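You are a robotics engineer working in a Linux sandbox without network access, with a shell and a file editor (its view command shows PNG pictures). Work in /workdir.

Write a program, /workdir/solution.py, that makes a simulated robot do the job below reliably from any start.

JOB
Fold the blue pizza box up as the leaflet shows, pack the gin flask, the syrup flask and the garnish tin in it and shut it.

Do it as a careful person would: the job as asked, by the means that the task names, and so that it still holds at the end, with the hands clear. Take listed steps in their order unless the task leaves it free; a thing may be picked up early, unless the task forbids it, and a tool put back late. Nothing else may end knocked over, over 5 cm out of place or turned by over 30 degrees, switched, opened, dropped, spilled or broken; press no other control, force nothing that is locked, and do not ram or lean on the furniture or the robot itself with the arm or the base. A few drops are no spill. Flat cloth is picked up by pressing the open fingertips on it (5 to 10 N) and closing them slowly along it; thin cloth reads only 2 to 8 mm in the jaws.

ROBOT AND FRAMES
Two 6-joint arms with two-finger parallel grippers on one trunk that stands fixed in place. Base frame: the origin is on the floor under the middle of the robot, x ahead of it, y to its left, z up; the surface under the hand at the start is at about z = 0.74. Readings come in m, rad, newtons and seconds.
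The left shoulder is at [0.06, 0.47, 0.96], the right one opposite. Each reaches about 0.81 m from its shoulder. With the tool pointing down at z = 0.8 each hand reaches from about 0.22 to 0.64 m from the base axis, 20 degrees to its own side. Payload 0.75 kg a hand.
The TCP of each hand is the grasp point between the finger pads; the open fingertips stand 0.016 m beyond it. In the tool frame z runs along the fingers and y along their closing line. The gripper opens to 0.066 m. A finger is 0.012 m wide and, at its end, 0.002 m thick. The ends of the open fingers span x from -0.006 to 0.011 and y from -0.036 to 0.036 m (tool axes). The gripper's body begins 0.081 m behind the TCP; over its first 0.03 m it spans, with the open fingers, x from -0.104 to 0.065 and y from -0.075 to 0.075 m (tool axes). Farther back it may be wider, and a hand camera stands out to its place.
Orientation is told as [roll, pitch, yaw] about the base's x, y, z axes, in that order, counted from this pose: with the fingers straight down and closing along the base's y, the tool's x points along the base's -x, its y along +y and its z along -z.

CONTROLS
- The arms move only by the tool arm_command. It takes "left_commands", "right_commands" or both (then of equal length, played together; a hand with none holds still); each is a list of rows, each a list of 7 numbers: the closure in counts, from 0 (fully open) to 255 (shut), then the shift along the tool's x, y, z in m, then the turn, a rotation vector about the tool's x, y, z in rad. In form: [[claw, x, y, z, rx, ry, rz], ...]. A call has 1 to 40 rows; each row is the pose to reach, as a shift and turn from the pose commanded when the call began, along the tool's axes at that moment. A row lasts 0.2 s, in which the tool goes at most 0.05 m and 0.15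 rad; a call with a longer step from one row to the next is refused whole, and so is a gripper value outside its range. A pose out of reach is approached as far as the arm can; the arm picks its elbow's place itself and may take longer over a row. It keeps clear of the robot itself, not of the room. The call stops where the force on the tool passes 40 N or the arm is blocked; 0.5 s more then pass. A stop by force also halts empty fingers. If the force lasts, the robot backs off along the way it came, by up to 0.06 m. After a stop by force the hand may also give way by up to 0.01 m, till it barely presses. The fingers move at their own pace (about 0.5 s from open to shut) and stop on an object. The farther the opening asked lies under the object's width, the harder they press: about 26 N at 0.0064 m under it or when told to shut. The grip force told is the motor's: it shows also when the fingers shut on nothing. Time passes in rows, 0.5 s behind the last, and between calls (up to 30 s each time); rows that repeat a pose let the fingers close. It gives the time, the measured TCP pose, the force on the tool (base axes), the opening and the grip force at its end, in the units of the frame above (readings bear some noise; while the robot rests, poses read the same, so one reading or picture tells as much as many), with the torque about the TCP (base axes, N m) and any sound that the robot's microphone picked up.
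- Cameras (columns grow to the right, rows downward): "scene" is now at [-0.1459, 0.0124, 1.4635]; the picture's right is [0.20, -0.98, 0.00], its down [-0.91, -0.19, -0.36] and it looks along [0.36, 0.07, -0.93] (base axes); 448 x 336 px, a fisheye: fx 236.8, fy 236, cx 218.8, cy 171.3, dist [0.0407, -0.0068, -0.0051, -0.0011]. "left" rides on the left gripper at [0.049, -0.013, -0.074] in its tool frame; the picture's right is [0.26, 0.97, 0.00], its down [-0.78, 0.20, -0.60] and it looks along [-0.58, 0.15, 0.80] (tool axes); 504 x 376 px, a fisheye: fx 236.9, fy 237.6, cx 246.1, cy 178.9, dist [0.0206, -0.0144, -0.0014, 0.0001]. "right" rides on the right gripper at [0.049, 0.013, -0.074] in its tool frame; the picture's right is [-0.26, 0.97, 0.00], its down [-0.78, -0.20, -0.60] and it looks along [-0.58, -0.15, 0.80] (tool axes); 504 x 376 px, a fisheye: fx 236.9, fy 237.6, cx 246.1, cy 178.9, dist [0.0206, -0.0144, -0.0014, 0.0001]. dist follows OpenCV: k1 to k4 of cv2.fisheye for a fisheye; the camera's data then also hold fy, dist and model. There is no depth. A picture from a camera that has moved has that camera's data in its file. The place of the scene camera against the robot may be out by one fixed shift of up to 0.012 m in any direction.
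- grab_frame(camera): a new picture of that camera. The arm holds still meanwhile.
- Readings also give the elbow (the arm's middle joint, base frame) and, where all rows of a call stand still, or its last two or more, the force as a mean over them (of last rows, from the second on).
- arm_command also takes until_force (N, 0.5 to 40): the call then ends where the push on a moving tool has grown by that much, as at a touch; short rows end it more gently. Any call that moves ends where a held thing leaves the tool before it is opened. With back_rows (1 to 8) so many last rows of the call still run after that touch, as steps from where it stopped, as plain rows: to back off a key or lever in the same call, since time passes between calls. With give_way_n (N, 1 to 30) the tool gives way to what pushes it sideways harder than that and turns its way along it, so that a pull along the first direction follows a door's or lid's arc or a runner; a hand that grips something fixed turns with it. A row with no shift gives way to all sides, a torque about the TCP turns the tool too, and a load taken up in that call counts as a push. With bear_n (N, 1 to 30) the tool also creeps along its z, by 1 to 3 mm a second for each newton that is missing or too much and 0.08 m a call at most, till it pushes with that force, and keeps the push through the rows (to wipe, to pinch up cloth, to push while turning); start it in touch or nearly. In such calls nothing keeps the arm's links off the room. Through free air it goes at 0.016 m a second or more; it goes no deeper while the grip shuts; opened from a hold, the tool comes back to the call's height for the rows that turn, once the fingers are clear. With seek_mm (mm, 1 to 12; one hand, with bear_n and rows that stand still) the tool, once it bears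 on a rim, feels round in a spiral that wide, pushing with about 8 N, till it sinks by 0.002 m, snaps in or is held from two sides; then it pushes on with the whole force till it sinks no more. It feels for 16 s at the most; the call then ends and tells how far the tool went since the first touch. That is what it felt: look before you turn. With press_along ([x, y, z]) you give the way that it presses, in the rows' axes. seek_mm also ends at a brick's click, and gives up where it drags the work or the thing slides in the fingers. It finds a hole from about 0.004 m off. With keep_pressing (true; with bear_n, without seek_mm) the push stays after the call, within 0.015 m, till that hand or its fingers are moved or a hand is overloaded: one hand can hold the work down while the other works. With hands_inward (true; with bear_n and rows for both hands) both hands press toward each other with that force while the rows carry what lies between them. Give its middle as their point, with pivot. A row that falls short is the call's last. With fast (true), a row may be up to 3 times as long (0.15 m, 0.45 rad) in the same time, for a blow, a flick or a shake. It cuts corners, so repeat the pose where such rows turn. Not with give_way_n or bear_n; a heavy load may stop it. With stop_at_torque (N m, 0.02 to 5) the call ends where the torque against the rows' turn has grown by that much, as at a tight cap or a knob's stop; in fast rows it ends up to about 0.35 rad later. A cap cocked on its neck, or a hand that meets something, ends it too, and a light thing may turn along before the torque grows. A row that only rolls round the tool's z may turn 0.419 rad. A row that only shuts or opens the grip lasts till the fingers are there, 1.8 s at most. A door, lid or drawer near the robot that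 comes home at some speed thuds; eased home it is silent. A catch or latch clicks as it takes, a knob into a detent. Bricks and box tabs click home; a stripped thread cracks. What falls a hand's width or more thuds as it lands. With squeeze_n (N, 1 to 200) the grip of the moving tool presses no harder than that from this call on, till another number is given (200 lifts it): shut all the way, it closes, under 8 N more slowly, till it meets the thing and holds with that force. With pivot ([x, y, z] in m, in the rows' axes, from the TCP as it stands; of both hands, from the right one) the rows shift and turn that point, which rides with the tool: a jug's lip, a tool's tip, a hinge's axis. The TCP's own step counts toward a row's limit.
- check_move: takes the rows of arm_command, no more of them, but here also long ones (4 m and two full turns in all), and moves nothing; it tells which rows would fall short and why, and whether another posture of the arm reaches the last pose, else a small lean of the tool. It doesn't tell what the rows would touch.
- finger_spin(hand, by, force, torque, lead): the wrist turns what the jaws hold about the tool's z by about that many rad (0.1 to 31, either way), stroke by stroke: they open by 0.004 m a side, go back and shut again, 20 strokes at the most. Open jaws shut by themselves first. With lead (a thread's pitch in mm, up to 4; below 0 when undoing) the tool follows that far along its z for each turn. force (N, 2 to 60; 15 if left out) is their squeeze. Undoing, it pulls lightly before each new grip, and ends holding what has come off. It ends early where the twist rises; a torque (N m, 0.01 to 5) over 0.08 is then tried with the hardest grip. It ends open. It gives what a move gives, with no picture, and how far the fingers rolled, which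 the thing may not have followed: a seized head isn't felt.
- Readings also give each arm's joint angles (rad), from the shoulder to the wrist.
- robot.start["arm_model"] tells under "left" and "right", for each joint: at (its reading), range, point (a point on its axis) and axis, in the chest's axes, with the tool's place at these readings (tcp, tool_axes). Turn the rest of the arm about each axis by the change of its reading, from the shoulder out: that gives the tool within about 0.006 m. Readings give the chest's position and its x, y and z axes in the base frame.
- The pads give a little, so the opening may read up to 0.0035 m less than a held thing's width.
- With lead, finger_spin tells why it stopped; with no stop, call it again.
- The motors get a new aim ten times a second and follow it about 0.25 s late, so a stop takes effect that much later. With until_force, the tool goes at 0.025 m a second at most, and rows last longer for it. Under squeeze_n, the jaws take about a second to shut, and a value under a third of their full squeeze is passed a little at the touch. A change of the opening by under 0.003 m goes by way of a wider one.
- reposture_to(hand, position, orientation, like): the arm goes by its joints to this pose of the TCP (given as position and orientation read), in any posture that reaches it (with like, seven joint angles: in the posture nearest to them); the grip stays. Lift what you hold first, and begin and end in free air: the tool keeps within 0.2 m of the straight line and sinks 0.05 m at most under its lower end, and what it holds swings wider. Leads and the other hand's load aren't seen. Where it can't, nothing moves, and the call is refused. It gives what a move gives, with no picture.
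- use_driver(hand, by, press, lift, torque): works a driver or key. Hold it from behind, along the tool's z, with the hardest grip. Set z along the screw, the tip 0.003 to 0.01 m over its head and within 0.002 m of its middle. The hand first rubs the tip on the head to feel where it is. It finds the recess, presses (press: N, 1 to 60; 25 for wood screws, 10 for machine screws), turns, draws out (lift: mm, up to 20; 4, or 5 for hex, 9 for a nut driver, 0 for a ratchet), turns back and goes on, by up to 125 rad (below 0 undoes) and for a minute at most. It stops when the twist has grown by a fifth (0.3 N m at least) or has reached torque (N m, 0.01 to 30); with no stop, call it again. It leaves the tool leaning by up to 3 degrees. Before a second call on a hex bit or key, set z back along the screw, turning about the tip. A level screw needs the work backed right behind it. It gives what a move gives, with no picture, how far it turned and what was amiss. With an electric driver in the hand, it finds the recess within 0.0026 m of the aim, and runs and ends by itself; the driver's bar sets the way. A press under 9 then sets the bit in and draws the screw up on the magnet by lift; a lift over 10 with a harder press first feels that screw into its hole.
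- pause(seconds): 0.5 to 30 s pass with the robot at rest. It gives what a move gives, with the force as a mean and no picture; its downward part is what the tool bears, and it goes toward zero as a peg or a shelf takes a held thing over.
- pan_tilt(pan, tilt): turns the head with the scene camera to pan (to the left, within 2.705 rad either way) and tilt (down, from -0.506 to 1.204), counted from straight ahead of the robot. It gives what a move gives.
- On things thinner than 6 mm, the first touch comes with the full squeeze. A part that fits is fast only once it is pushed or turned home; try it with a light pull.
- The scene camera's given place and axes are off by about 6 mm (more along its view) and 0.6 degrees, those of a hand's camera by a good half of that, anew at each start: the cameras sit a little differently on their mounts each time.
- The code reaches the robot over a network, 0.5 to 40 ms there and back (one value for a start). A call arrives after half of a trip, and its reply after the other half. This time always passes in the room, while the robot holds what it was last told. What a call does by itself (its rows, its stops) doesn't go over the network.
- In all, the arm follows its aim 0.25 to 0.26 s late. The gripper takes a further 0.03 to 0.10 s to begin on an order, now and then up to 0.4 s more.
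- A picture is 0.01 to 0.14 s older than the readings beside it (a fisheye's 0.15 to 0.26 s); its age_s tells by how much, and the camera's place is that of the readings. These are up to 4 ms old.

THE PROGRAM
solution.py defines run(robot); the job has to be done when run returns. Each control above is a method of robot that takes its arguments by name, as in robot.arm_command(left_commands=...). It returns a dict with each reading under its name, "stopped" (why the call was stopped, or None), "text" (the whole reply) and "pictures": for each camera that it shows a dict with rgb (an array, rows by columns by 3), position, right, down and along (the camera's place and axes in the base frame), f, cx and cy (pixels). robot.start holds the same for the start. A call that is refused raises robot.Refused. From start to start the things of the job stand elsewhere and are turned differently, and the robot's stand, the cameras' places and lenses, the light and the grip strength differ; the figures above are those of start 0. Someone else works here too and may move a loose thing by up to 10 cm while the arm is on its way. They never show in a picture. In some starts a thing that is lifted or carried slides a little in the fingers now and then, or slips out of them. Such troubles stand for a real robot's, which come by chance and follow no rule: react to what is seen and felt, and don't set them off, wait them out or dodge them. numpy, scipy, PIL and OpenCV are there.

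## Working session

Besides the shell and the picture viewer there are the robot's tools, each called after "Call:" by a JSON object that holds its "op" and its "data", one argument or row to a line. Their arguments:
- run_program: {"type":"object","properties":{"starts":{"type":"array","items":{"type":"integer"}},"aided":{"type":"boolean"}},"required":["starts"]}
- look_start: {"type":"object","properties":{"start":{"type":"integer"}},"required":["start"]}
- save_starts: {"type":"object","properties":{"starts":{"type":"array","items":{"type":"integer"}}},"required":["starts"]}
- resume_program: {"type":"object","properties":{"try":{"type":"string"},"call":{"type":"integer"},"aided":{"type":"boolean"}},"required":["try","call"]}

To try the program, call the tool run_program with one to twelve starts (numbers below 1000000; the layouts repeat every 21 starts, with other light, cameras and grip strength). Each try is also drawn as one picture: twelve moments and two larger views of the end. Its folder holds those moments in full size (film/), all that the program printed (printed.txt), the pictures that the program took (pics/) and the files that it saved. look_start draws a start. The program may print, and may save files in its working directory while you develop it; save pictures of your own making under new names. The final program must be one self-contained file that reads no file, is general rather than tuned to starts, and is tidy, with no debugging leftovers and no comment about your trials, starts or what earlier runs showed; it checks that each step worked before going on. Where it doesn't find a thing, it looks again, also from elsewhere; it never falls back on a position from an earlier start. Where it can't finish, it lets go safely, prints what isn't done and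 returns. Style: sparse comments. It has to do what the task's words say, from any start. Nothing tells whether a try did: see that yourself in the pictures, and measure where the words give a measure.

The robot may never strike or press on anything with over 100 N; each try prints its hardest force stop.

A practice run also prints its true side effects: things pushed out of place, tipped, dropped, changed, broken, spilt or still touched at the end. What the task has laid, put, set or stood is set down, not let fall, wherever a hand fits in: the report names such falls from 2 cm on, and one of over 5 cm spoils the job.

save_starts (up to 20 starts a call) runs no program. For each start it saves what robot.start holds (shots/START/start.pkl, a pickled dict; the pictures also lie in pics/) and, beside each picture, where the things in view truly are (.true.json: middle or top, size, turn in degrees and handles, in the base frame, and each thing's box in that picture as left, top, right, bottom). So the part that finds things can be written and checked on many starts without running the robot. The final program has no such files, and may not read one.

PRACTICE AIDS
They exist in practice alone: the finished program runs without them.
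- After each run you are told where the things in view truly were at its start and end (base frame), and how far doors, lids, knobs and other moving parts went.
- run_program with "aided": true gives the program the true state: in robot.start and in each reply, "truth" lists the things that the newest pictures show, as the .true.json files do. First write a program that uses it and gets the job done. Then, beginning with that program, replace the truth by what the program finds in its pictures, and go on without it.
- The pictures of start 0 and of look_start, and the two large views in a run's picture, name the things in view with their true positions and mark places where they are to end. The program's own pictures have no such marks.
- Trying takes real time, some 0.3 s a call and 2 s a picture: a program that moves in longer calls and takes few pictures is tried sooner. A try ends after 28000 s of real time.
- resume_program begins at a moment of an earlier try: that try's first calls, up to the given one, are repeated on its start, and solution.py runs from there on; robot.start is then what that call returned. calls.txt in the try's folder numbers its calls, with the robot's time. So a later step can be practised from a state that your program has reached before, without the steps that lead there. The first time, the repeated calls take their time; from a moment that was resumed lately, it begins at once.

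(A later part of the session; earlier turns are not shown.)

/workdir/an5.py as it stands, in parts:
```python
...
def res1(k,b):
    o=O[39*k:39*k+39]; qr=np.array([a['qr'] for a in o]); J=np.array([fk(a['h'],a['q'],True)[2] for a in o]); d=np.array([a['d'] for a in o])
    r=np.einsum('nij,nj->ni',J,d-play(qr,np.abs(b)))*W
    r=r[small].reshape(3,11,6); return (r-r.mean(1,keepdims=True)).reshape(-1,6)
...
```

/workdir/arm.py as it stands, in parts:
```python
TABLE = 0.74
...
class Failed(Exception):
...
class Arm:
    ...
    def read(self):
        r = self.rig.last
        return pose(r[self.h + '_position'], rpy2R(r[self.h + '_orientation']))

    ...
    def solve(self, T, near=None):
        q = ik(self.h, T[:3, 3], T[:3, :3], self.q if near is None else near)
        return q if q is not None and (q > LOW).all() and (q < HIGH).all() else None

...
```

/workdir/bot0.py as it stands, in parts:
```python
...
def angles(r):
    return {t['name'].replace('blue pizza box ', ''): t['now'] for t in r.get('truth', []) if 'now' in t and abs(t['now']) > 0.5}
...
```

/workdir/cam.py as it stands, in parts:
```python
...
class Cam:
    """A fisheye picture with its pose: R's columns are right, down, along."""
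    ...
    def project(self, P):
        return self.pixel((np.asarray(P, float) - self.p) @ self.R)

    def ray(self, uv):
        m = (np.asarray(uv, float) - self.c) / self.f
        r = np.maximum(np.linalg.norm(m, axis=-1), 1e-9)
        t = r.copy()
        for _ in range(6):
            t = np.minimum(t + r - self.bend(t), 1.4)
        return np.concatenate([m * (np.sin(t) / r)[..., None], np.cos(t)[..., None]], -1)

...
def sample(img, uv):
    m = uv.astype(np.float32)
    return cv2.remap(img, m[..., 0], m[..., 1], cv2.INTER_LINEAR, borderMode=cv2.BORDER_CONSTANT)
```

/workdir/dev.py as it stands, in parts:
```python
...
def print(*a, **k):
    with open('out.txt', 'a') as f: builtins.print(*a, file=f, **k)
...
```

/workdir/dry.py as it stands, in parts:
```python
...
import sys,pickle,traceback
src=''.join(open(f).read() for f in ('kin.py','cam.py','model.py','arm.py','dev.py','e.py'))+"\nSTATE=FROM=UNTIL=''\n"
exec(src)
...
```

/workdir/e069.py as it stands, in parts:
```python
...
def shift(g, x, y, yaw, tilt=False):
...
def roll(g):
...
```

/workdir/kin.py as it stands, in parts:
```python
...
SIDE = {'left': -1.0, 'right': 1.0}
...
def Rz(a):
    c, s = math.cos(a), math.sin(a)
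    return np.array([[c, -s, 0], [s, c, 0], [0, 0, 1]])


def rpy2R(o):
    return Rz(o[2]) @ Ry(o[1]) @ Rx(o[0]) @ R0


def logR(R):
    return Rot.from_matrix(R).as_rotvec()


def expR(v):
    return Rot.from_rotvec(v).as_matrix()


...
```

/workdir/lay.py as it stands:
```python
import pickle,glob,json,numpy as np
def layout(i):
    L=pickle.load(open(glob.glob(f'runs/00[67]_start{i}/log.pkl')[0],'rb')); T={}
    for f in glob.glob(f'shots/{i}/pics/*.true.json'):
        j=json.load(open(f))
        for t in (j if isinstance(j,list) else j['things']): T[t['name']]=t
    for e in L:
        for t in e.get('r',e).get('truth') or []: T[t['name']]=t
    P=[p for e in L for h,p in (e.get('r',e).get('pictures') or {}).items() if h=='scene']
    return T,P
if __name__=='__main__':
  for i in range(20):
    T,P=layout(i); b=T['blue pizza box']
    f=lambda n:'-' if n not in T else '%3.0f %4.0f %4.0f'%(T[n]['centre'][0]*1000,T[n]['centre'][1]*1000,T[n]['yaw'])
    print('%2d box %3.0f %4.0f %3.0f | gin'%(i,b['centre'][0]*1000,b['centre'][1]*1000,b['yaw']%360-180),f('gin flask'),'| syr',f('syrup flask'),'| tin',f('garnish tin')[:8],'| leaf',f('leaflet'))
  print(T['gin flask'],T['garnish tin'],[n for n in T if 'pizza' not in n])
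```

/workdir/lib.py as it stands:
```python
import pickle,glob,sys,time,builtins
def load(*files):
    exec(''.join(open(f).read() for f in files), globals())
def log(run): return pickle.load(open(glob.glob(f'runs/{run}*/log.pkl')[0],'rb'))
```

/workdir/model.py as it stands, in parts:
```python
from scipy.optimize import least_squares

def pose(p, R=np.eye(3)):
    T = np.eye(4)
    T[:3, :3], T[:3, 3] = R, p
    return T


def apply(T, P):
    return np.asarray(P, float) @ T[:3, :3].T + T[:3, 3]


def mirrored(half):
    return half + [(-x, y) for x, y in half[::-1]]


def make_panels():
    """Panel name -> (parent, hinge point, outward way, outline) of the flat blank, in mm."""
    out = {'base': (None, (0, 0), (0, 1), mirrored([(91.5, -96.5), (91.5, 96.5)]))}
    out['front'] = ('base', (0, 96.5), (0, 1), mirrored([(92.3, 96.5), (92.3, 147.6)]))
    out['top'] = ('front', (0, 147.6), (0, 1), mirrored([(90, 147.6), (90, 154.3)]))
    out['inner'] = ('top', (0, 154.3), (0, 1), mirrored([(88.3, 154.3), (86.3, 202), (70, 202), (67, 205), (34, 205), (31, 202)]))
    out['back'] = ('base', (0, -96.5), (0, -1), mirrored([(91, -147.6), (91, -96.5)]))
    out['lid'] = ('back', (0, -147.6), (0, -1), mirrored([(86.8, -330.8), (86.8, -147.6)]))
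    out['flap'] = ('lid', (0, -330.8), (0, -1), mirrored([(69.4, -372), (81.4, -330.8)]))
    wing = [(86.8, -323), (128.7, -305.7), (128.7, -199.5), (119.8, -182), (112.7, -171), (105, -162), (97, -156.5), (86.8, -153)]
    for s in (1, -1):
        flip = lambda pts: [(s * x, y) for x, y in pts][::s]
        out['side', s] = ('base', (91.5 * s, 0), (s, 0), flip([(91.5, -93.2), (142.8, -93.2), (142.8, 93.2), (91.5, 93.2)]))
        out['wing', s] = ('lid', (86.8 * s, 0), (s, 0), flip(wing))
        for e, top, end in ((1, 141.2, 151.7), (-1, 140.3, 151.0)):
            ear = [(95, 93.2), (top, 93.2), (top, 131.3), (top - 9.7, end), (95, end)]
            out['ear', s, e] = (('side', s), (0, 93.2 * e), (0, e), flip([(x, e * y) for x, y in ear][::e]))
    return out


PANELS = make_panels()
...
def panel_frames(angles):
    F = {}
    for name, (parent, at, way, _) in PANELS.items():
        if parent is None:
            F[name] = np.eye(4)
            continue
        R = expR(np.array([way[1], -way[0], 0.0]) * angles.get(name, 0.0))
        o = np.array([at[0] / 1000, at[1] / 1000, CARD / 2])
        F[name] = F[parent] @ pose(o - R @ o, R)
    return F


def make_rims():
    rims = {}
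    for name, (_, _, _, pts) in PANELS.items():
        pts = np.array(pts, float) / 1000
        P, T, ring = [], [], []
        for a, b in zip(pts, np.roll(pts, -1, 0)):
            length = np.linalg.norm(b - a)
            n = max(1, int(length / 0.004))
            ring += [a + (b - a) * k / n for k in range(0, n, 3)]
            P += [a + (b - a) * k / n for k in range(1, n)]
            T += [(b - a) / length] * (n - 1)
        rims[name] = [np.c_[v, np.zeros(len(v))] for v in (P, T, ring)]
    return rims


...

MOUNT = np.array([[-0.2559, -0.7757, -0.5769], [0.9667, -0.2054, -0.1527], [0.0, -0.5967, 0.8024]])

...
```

View /workdir/v/a.png

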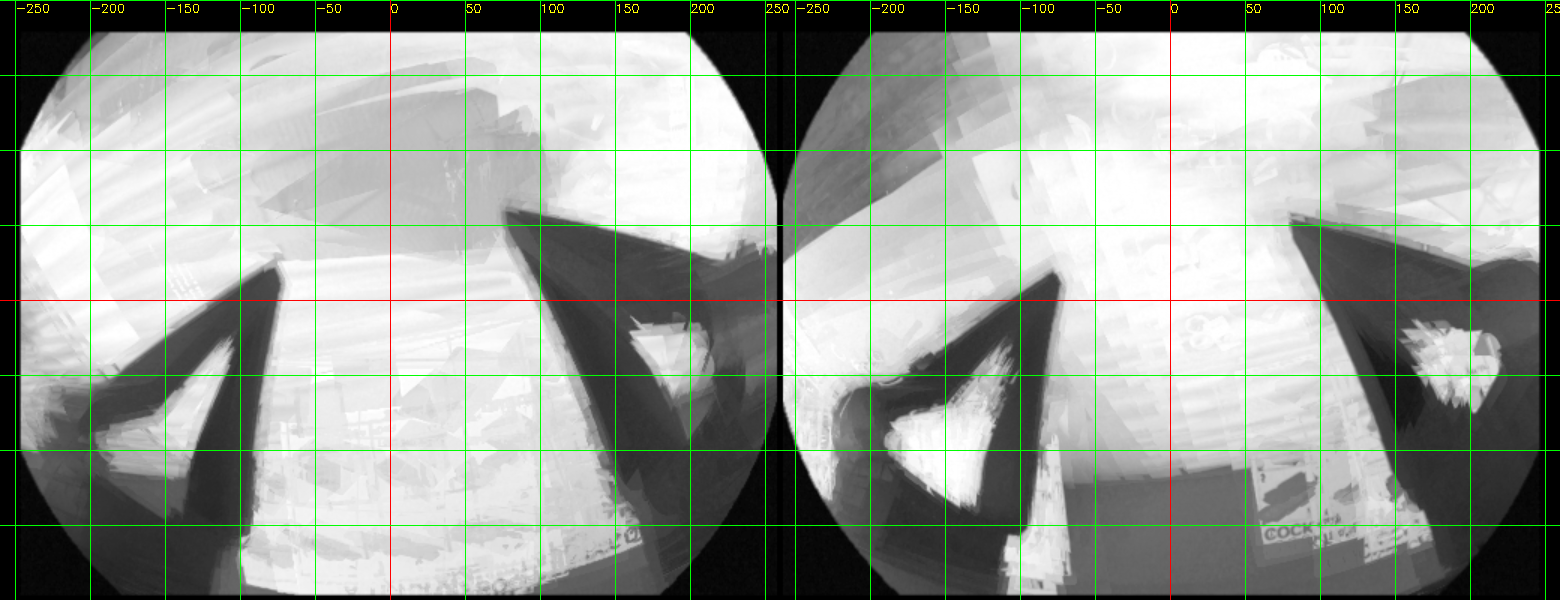

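```bash
cd /workdir && cp model.py model_old.py && python3 - <<'E'
s=open('model.py').read()
head=s[:s.index('def make_rims():')]
head=head.replace("mirrored([(88.3, 154.3), (86.3, 202), (70, 202), (67, 205), (34, 205), (31, 202)])","mirrored([(88.3, 154.3), (86.3, 202)])")
tail=s[s.index('MOUNT = np.array'):]
mid='''class Prism:
    """A convex outline (mm, anticlockwise) between two heights, with a shade for each face: 1 coloured, -1 not."""

    def __init__(self, part, outline, low, high, shades, rims):
        self.part = part
        pts = np.array(outline, float) / 1000
        way = np.roll(pts, -1, 0) - pts
        length = np.linalg.norm(way, axis=1)
        out = np.c_[way[:, 1], -way[:, 0], 0 * length] / length[:, None]
        self.normals = np.vstack([out, [0, 0, 1], [0, 0, -1]]).astype(np.float32)
        self.offsets = np.r_[(out[:, :2] * pts).sum(1), high / 1000, -low / 1000].astype(np.float32)
        self.shades = np.array(shades, np.float32)
        self.corners = np.array([[*p, z / 1000] for p in pts for z in (low, high)])
        marks = [(*(p + w * (k + 0.5) / n), z / 1000, *w / d * 0.003, 0)
                 for z in rims for p, w, d in zip(pts, way, length) for n in [max(1, round(d / 0.003))] for k in range(n)]
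        self.marks, self.ways = np.array(marks)[:, :3], np.array(marks)[:, 3:]

    def hit(self, M, eye, rays):
        normals = (self.normals @ M[:3, :3].T).astype(np.float32)
        slope = normals @ rays.T
        t = (self.offsets - normals @ (eye - M[:3, 3]).astype(np.float32))[:, None] / (slope + 1e-9)
        enter = np.where(slope < 0, t, -1)
        near = enter.max(0)
        return np.where((near > 0) & (near < np.where(slope < 0, 9, t).min(0)), near, 9), self.shades[enter.argmax(0)]


def box_prisms():
    out = []
    for name, (_, _, _, pts) in PANELS.items():
        folds = [v[1:3] for k, v in PANELS.items() if name == v[0] or name == k != 'base']
        folded = lambda a, b: any(np.abs((np.array([a, b]) - at) @ way).max() < 0.5 for at, way in folds)
        out.append(Prism(name, pts, 0, 3, [1 if folded(a, b) else -1 for a, b in zip(pts, pts[1:] + pts[:1])] + [1, 1], [1.5]))
    for x in (-50.5, 50.5):
        out.append(Prism('inner', [(x - 19, 202), (x + 19, 202), (x + 16, 205), (x - 16, 205)], 0, 3, [-1] * 4 + [1, 1], [1.5]))
        out.append(Prism('base', [(x - 17, 86), (x + 17, 86), (x + 17, 90), (x - 17, 90)], 2.9, 3.1, [-1] * 6, [3]))
    return out


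BOX = box_prisms()


'''
open('model.py','w').write(head+mid+tail)
E
cat > see.py <<'E'
FINGERS = [[(-62, -38), (-80, -44), (-190, 35), (-280, 40), (-280, 220), (-85, 220)],
           [(66, -74), (215, -45), (280, -52), (280, 220), (185, 220), (66, -48)]]
STRIP = np.arange(-8, 8.1, 0.5)
TAPER = np.exp(-STRIP ** 2 / 32) / np.exp(-STRIP ** 2 / 32).sum()


def clear_view(cam, name):
    """Where the picture shows the room, not the open fingers or the lens's rim."""
    mask = np.zeros(cam.rgb.shape[:2], np.uint8)
    cv2.circle(mask, tuple(map(int, cam.c)), 250, 1, -1)
    for finger in FINGERS if name in SIDE else []:
        cv2.fillPoly(mask, [np.int32(np.array(finger) * [SIDE[name], 1] + cam.c)], 0)
    return mask.astype(np.float32)


def blueness(rgb):
    f = cv2.GaussianBlur(rgb.astype(np.float32), (0, 0), 0.6)
    return np.clip(5 * (f[..., 2] - f[..., 0]) / (f[..., 2] + f[..., 0] + 16), -1, 1)


def cast(cam, prisms, frames, uv):
    rays = (cam.ray(uv.reshape(-1, 2)) @ cam.R.T).astype(np.float32)
    depth, shade = np.full(len(rays), 9.0), np.full(len(rays), -1.0)
    for prism in prisms:
        t, s = prism.hit(frames[prism.part], cam.p, rays)
        shade, depth = np.where(t < depth, s, shade), np.minimum(t, depth)
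    return depth.reshape(uv.shape[:-1]), shade.reshape(uv.shape[:-1])


class Edges:
    """Short lines across the model's visible edges, and how well the picture matches each at each shift."""

    def __init__(self, cam, image, prisms, frames, reach, gap):
        self.cam = cam
        P = np.vstack([apply(frames[p.part], p.marks) for p in prisms])
        uv = cam.project(P)
        way = cam.project(np.vstack([apply(frames[p.part], p.marks + p.ways) for p in prisms])) - uv
        length = np.linalg.norm(way, axis=1) + 1e-9
        keep = np.diff(np.floor(np.cumsum(length) / gap), prepend=0) > 0
        keep &= sample(cv2.dilate(cam.view, np.ones((21, 21))), uv[:, None])[:, 0] > 0.5
        i = np.flatnonzero(keep)
        if len(i):
            i = i[cast(cam, prisms, frames, uv[i])[0] > np.linalg.norm(P[i] - cam.p, axis=1) - 0.008]
        if not len(i):
            raise Failed('the thing is out of view')
        n = np.c_[-way[i, 1], way[i, 0]] / length[i, None]
        T = cast(cam, prisms, frames, uv[i, None] + n[:, None] * STRIP[:, None])[1]
        T = gaussian_filter1d(T, 1.6, axis=1, mode='nearest')
        T -= (T @ TAPER)[:, None]
        power = T ** 2 @ TAPER
        ok = power > min(0.3, power.max())
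        i, self.n, T = i[ok], n[ok], T[ok] * TAPER / power[ok, None]
        self.uv = uv[i]
        self.parts = list(dict.fromkeys(p.part for p in prisms))
        self.owner = np.concatenate([[self.parts.index(p.part)] * len(p.marks) for p in prisms])[i]
        self.local = np.vstack([p.marks for p in prisms])[i]
        self.shifts = np.arange(-reach, reach + 0.1, 0.5)
        U = self.uv[:, None] + self.n[:, None] * np.arange(-reach - 8, reach + 8.1, 0.5)[:, None]
        seen = sliding_window_view(sample(cam.view, U), len(STRIP), 1)[..., 6:-6].min(2) > 0.9
        match = np.einsum('idk,ik->id', sliding_window_view(sample(image, U), len(STRIP), 1), T)
        self.seen, self.match = seen, np.clip(match, 0, 1.2) * seen

    def moved(self, frames):
        M = np.array([frames[part] for part in self.parts])[self.owner]
        return ((self.cam.project(np.einsum('nij,nj->ni', M[:, :3, :3], self.local) + M[:, :3, 3]) - self.uv) * self.n).sum(1)

    def at(self, table, d):
        k = np.rint((d - self.shifts[0]) * 2).astype(int)
        return np.where((k >= 0) & (k < table.shape[1]), table[np.arange(len(table)), np.clip(k, 0, table.shape[1] - 1)], 0)

    def climb(self, J, x0, X, blurs):
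        """Draws each row of X toward the matching edges near it, against a unit prior."""
        m = self.match
        peaks = np.pad(m[:, 1:-1] * (m[:, 1:-1] >= m[:, 2:]) * (m[:, 1:-1] > m[:, :-2]), ((0, 0), (1, 1))) ** 2
        for blur in blurs:
            G = np.exp(-(self.shifts[:, None] - self.shifts) ** 2 / (2 * blur ** 2))
            mass = peaks @ G
            aim = peaks * self.shifts @ G / (mass + 1e-9)
            for _ in range(3):
                d = (X - x0) @ J.T
                w = self.at(mass / (mass + 0.15), d) / max(blur, 2.0) ** 2
                H = (J.T * w[:, None]) @ J + np.eye(len(x0))
                X = np.linalg.solve(H, ((w * (self.at(aim, d) + J @ x0)) @ J)[..., None])[..., 0]
        score = self.at(mass, (X - x0) @ J.T).sum(1) - (X ** 2).sum(1)
        return X[score.argmax()], H[score.argmax()]


def fit(cam, image, prisms, frames_at, size, reaches=(45, 20, 8), gap=6):
    """The unit-prior parameters x for which frames_at(x) matches the picture, their covariance and the edges."""
    x, rng = np.zeros(size), np.random.default_rng(0)
    for k, reach in enumerate(reaches):
        edges = Edges(cam, image, prisms, frames_at(x), reach, gap)
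        J = np.array([edges.moved(frames_at(x + 0.01 * e)) * 100 for e in np.eye(size)]).T
        X = x + rng.normal(size=(60 if k < len(reaches) - 1 else 1, size)) / (1 + 2 * k)
        X[0] = x
        x, H = edges.climb(J, x, X, [b for b in (10, 6, 3.5, 2, 1.2) if b <= max(2, reach / 4)])
    d = edges.moved(frames_at(x))
    edges.found = np.max([edges.at(edges.match, d + k) for k in (-1, 0, 1)], 0) > 0.3
    edges.shown = edges.at(edges.seen, d) > 0
    return x, np.linalg.inv(H), edges


def planar(x, y, yaw):
    return pose([x, y, TABLE], Rz(yaw))


def twist(v, about):
    R = expR(v[3:])
    return pose(about + v[:3] - R @ about, R)


class Sight:
    """The box fitted to one picture: B as this camera sees it, place for the world, angles and their spreads."""

    def __init__(self, cam, B, angles, free, slack, error, about, **kw):
        scale = np.r_[slack, error, np.radians(list(free.values()))]

        def state(x):
            v = x * scale
            place = pose([v[0], v[1], 0]) @ B @ pose([0, 0, 0], Rz(v[2]))
            return place, twist(v[3:9], about) @ place, {**angles, **{k: angles.get(k, 0) + math.degrees(a) for k, a in zip(free, v[9:])}}

        def frames_at(x):
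            _, Bx, ax = state(x)
            return {k: Bx @ F for k, F in panel_frames(ax).items()}

        x, cov, self.edges = fit(cam, blueness(cam.rgb), BOX, frames_at, len(scale), **kw)
        self.place, self.B, self.angles = state(x)
        self.spread = dict(zip(free, np.sqrt(np.diag(cov))[9:] * list(free.values())))
        self.found, self.shown = int(self.edges.found.sum()), int(self.edges.shown.sum())
        self.odd = float(x @ x)
        self.doubt = np.sqrt(np.diag(np.c_[np.eye(3)[:, :2], np.cross([0, 0, 1], about - B[:3, 3]), np.eye(3), np.zeros((3, len(scale) - 6))] @ (cov * np.outer(scale, scale)) @ np.c_[np.eye(3)[:, :2], np.cross([0, 0, 1], about - B[:3, 3]), np.eye(3), np.zeros((3, len(scale) - 6))].T))
E
sed -i 's/R = expR(np.array(\[way\[1\], -way\[0\], 0.0\]) \* angles.get(name, 0.0))/c, s = cos(angles.get(name, 0)), sin(angles.get(name, 0))\n        u, v = way\n        R = np.array([[v * v + u * u * c, 0, -u * s], [0, u * u + v * v * c, -v * s], [u * s, v * s, c]])/' model.py
sed -i 's/^from scipy.optimize import least_squares/from numpy.lib.stride_tricks import sliding_window_view\nfrom scipy.ndimage import gaussian_filter1d\nfrom scipy.optimize import least_squares\n\n\ndef cos(degrees):\n    return math.cos(D(degrees))\n\n\ndef sin(degrees):\n    return math.sin(D(degrees))/' model.py
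cat > draw.py <<'E'
def overlay(cam,prisms,frames,edges=None,K=1.0,text='',rot=True,prior=None):
    im=(255*(cam.rgb[...,::-1]/255.)**.8).astype(np.uint8); im=cv2.resize(im,None,fx=K,fy=K,interpolation=cv2.INTER_CUBIC)
    for fr,col in ((prior,(255,0,255)),(frames,(0,255,255))):
        if fr is None: continue
        P=np.vstack([apply(fr[p.part],p.marks) for p in prisms]); uv=cam.project(P); ok=cast(cam,prisms,fr,uv)[0]>np.linalg.norm(P-cam.p,axis=1)-.008
        for u in uv[ok]:
            u=np.rint((u+.5)*K-.5).astype(int)
            if 0<=u[0]<im.shape[1] and 0<=u[1]<im.shape[0]: im[u[1],u[0]]=col
    if edges is not None:
        for u,f,s in zip(edges.uv,edges.found,edges.shown):
            if s: cv2.circle(im,tuple(np.rint((u+.5)*K-.5).astype(int).tolist()),1,(0,255,0) if f else (0,0,255),-1)
    if rot: im=cv2.rotate(im,cv2.ROTATE_180)
    cv2.putText(im,text,(3,14),0,.45,(0,255,255),1); return im
def sheet(ims,cols,name='v/a.png'):
    h=max(i.shape[0] for i in ims); w=max(i.shape[1] for i in ims); ims=[cv2.copyMakeBorder(i,0,h-i.shape[0],0,w-i.shape[1],0) for i in ims]
    while len(ims)%cols: ims.append(ims[0]*0)
    cv2.imwrite(name,np.vstack([np.hstack(ims[i:i+cols]) for i in range(0,len(ims),cols)]))
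E
cat > t.py <<'E'
import lib; lib.load('kin.py','cam.py','model.py','arm.py','see.py','draw.py'); from lib import *
np.set_printoptions(precision=1,suppress=True)
L=log(sys.argv[1]); ims=[]
for e in L:
    for h,p in e['r'].get('pictures',{}).items():
        if h=='scene' or not e['mount'] or (len(sys.argv)>2 and str(e['call']) not in sys.argv[2:]): continue
        cam=Cam(p); T=pose(e['last'][h+'_position'],rpy2R(e['last'][h+'_orientation'])); C=T@e['mount'][h]; cam.p,cam.R=C[:3,3],C[:3,:3]; cam.view=clear_view(cam,h)
        ang={k:math.degrees(v) for k,v in e['true'].items()}; t0=time.time()
        free={k:(8 if k[0]=='ear' else 4) for k,v in ang.items() if abs(v)>5}
        s=Sight(cam,e['trueB'],ang,free,(.004,.004,.02),(.005,.005,.004,.03,.03,.03),T[:3,3])
        X=np.linalg.inv(s.B)@T
        print(e['call'],h,'%d/%d odd %.0f'%(s.found,s.shown,s.odd),'corr',(apply(s.B,X[:3,3])-apply(e['trueB'],X[:3,3]))*1000,np.degrees(logR(s.B[:3,:3]@e['trueB'][:3,:3].T)),'+-',s.doubt*1000,' '.join('%s%+.0f'%(k if isinstance(k,str) else k[0][0]+''.join('+-'[u<0] for u in k[1:])+':',s.angles[k]-ang[k]) for k in free if s.spread[k]<.6*free[k]),'%.2fs'%(time.time()-t0))
        ims.append(overlay(cam,BOX,{k:s.B@F for k,F in panel_frames(s.angles).items()},s.edges,.8,str(e['call'])))
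sheet(ims[:12],4)
E
python3 t.py 052
```

```text
26 right 115/118 odd 2 corr [-1.3 -1.5 -2.2] [-1.5 -0.8 -1.4] +- [0.3 1.8 1.2]  0.07s
52 right 99/125 odd 1 corr [ 0.7 -0.3 -0.9] [-1.2 -1.  -1.1] +- [1.3 2.2 2.1] s+:+0 e+-:-0 0.07s
57 right 119/128 odd 1 corr [ 0.8  0.  -1.5] [-1.3 -0.9 -0.9] +- [1.1 1.9 2. ] s+:+0 e+-:+1 0.07s
90 right 101/115 odd 2 corr [ 0.8  5.7 -0.9] [-0.7 -0.9 -1.4] +- [0.9 2.1 2.4] s-:-0 0.08s
103 right 117/138 odd 1 corr [-1.   1.7 -0.9] [-0.8 -0.6 -1.1] +- [1.1 2.6 1.7] s+:+3 e-+:-1 0.08s
109 right 120/129 odd 2 corr [ 0.4  1.5 -0.6] [-1.5 -1.3 -1.2] +- [1.1 1.4 1.6] s+:+0 e+-:+0 0.07s
125 right 164/185 odd 4 corr [-2.   5.  -1.9] [-1.2 -1.1 -1.3] +- [0.5 0.6 0.9] s+:-0 s-:+1 e++:-3 e+-:+8 0.10s
135 right 120/129 odd 2 corr [ 0.7  2.8 -2.5] [-0.5 -2.  -0.7] +- [0.8 0.7 1.7] s-:-1 e++:+2 e-+:-2 0.08s
145 right 127/146 odd 2 corr [ 1.8  0.6 -0.4] [-2.  -0.8 -0.9] +- [0.7 0.5 1.3] s+:+1 e-+:+2 e+-:+0 0.09s
155 right 72/74 odd 1 corr [1.2 1.  1.2] [-0.7 -0.2 -1. ] +- [2.2 0.8 3.2] s-:+0 e--:+0 0.07s
166 right 111/117 odd 2 corr [0.7 1.7 0. ] [-1.4 -1.5 -1.1] +- [1.1 1.3 1.9] s+:+0 e+-:-1 0.07s
196 left 91/96 odd 2 corr [-2.6 -4.4 -2.4] [ 0.4 -0.9  1.8] +- [1.4 0.8 1.6] front-0 e-+:+0 0.08s
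205 left 62/67 odd 0 corr [ 0.5  1.4 -0.8] [0.  0.1 0.5] +- [4.7 4.2 3.5] front+2 0.06s
223 left 204/209 odd 6 corr [-1.1 -5.5 -3.2] [-0.2 -2.2  2.8] +- [1.  2.1 1. ] front+2 s+:+2 e++:+7 0.09s
```

View /workdir/v/a.png

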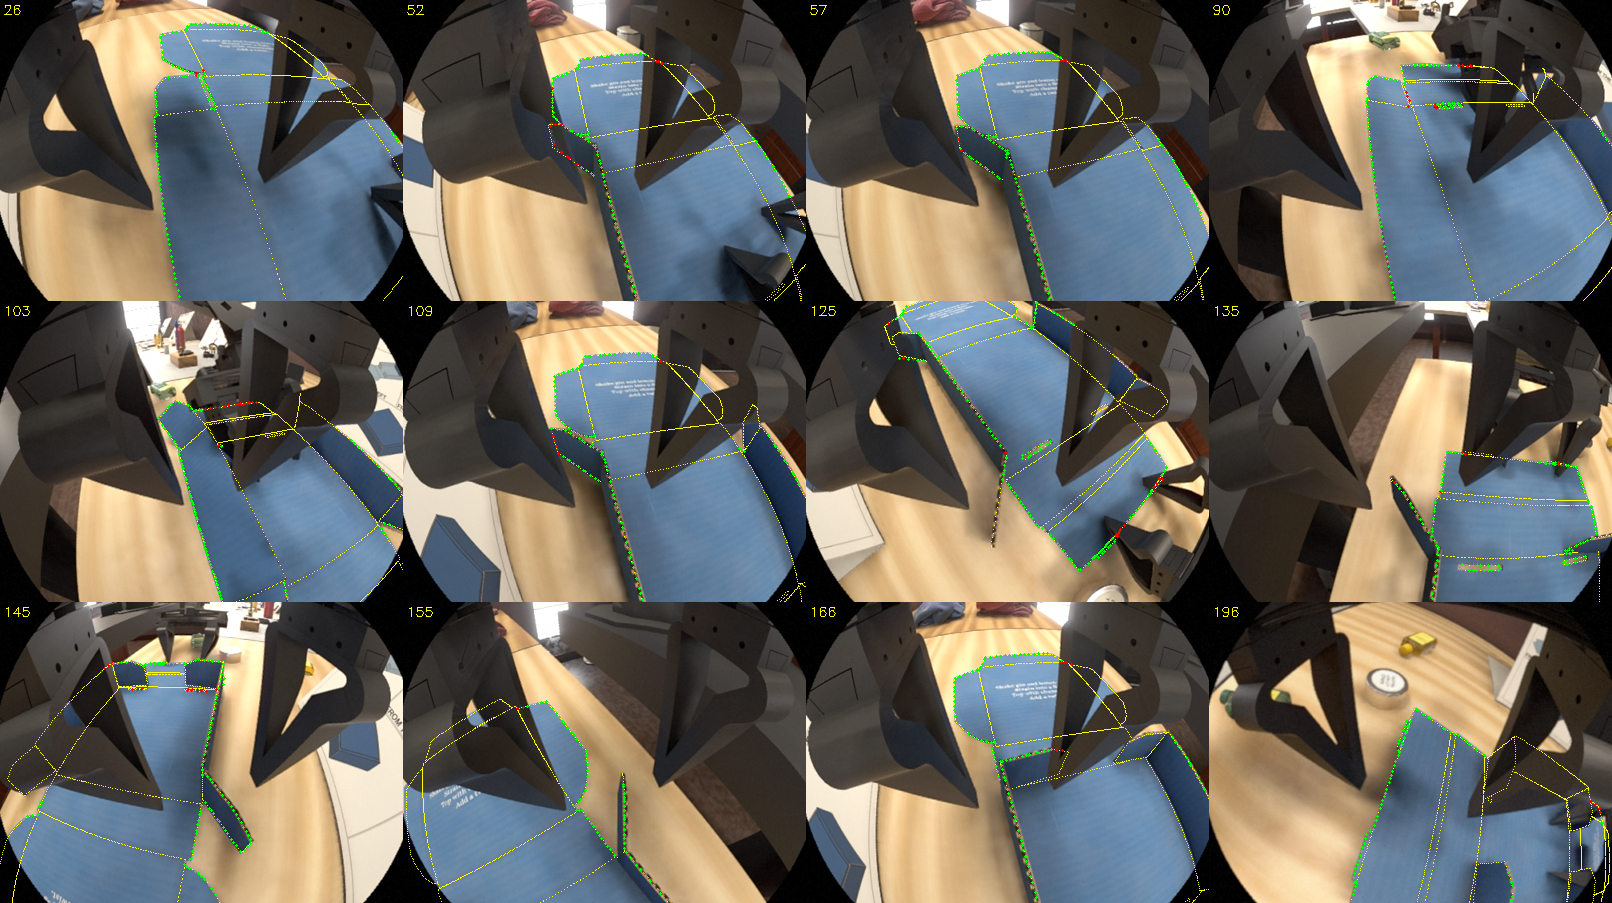

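```bash
cd /workdir
sed -i "s/t0=time.time()/t0=time.time(); ang.update({('ear',s,u):89 for s in (1,-1) for u in (1,-1)} if ang.get('inner',0)>80 else {})/" t.py
python3 t.py 069 376 403 413 418 430 432 441 467 470 473 479 485
```

```text
376 right 110/116 odd 10 corr [-13.6  -0.4  -0.6] [-0.4  3.1  2.6] +- [3.  2.5 3.5] back-0 0.07s
403 right 155/160 odd 7 corr [-9.6  1.1 -2. ] [-2.2  2.2  1.8] +- [2.3 3.3 3.3] back+1 0.08s
413 left 166/169 odd 14 corr [-12.3  -2.7  -7.7] [3.3 1.6 0.8] +- [1.  0.8 0.8] front-3 s+:+3 e++:-1 e-+:-0 back+1 0.11s
418 right 45/112 odd 8 corr [-9.4  7.5 -2.2] [-1.1  2.5  1.9] +- [2.1 3.8 3.5] back+2 0.08s
430 left 122/125 odd 5 corr [-1.7 -8.  -0.9] [-1.5 -2.1  2.7] +- [1.3 3.7 1.6] front+1 s-:-0 back+1 lid+2 w-:-2 0.08s
432 right 86/85 odd 3 corr [-4.5 -2.5 -4.3] [0.4 1.3 0.5] +- [1.  4.6 2.6] w+:+1 0.07s
441 left 182/181 odd 6 corr [-4.5 -7.1 -0. ] [-1.1 -2.   2.2] +- [0.7 2.8 1.8] s-:-4 back-1 lid+2 w-:+1 0.09s
467 left 174/168 odd 8 corr [ -5.2 -10.4  -1.8] [-1.2 -3.2  1.4] +- [0.8 3.3 1.4] s-:+1 back+0 e--:-3 lid+0 0.09s
470 left 165/165 odd 5 corr [-1.  -4.9 -4.9] [ 1.4 -1.1  1.8] +- [1.9 2.  2. ] front-0 s+:+3 s-:+3 e++:-3 e-+:-1 back-1 w+:+2 0.11s
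473 left 92/93 odd 3 corr [ 1.8 -1.9 -5.8] [ 0.5 -0.   1.7] +- [4.  3.2 2. ] front+0 s+:-0 s-:+1 e-+:-3 0.08s
479 left 146/150 odd 6 corr [-0.7 -6.4 -4.2] [ 2.  -0.6  2.3] +- [2.1 1.2 1.6] front-1 s+:+1 s-:+3 e-+:-1 lid-2 0.10s
485 left 150/147 odd 6 corr [-0.4 -5.8 -4. ] [ 2.1 -0.6  2.2] +- [2.  1.1 1.7] front-1 s+:-1 s-:+2 e-+:-1 lid-3 0.10s
```

View /workdir/v/a.png

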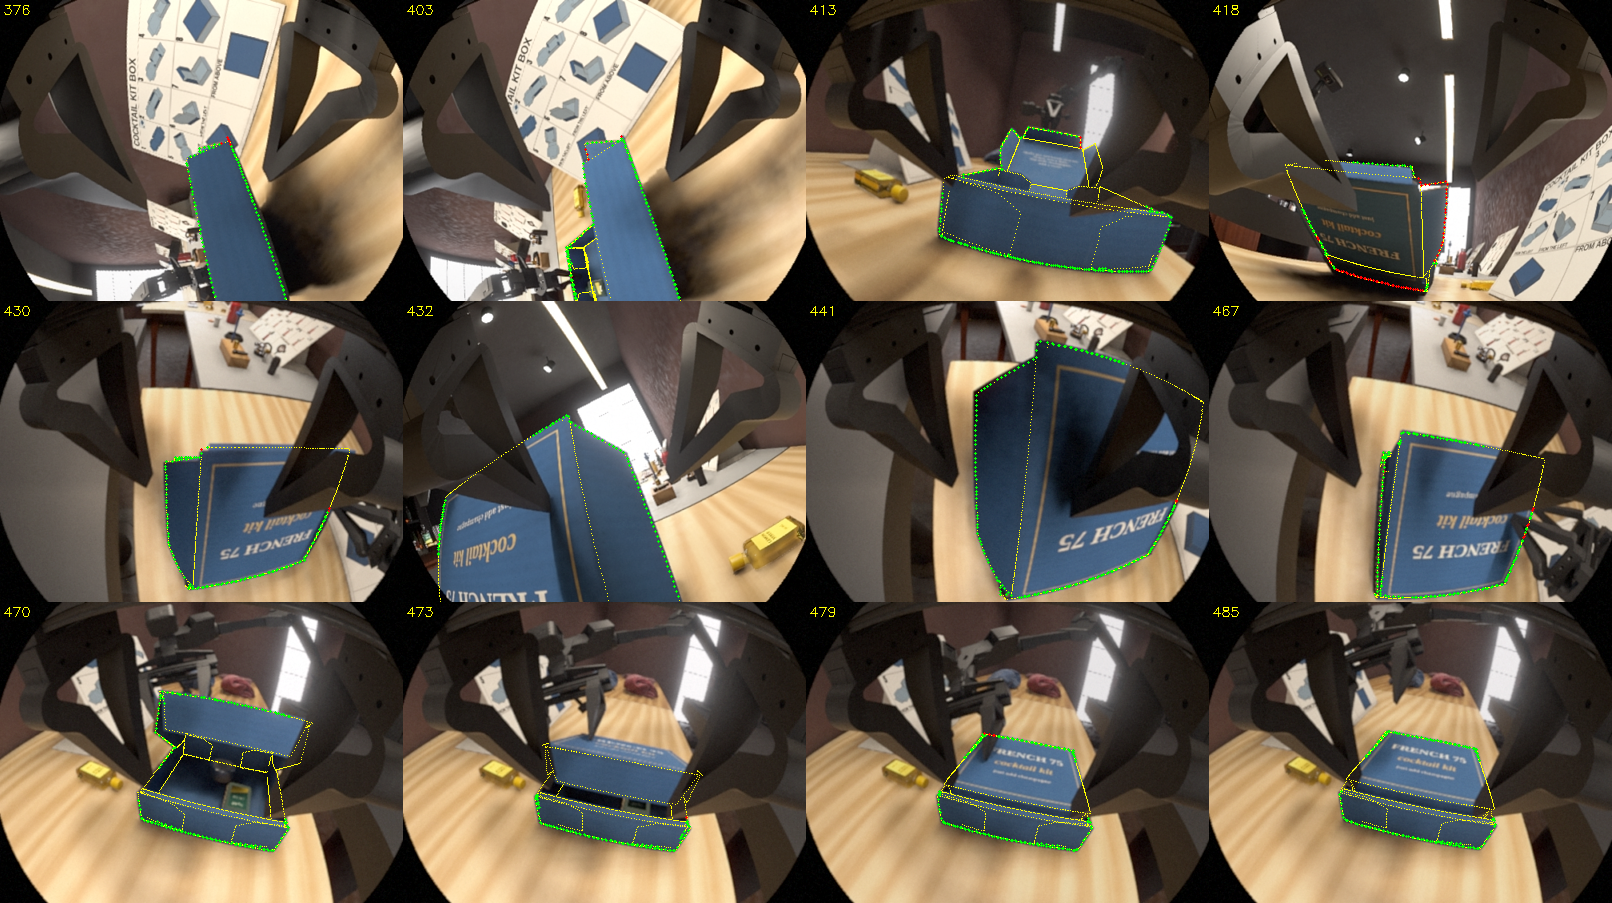

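```bash
cd /workdir && cat > t2.py <<'E'
import lib; lib.load('kin.py','cam.py','model.py','arm.py','see.py','draw.py'); from lib import *
from lay import layout
rows=[]
for n in ('gin flask','syrup flask','garnish tin'):
  for kind in ('scene','left'):
    row=[]
    for i in (0,1,2,3,4,5,7,8,9,13,15,18,19):
        T,P=layout(i); p=P[-1] if kind=='scene' else pickle.load(open(f'shots/{i}/start.pkl','rb'))['pictures']['left']
        cam=Cam(p); u=cam.project(T[n]['centre']); r=20 if kind=='scene' else 45
        row.append(cv2.resize(cv2.getRectSubPix(cam.rgb[...,::-1].copy(),(2*r,2*r),tuple(np.float32(u).tolist())),(120,120),interpolation=cv2.INTER_CUBIC))
    rows.append(np.hstack(row))
top=np.vstack(rows)
L=log('063'); ims=[]
for e in L:
    p=e['r'].get('pictures',{}).get('left')
    if p is not None and e['call']>297: ims.append(cv2.resize(np.asarray(p['rgb'])[::-1,::-1,::-1],(390,291)))
print(len(ims))
cv2.imwrite('v/a.png',np.vstack([top,np.hstack([ims[k] for k in (0,2,3,4)])]))
E
python3 t2.py
```

```text
10
```

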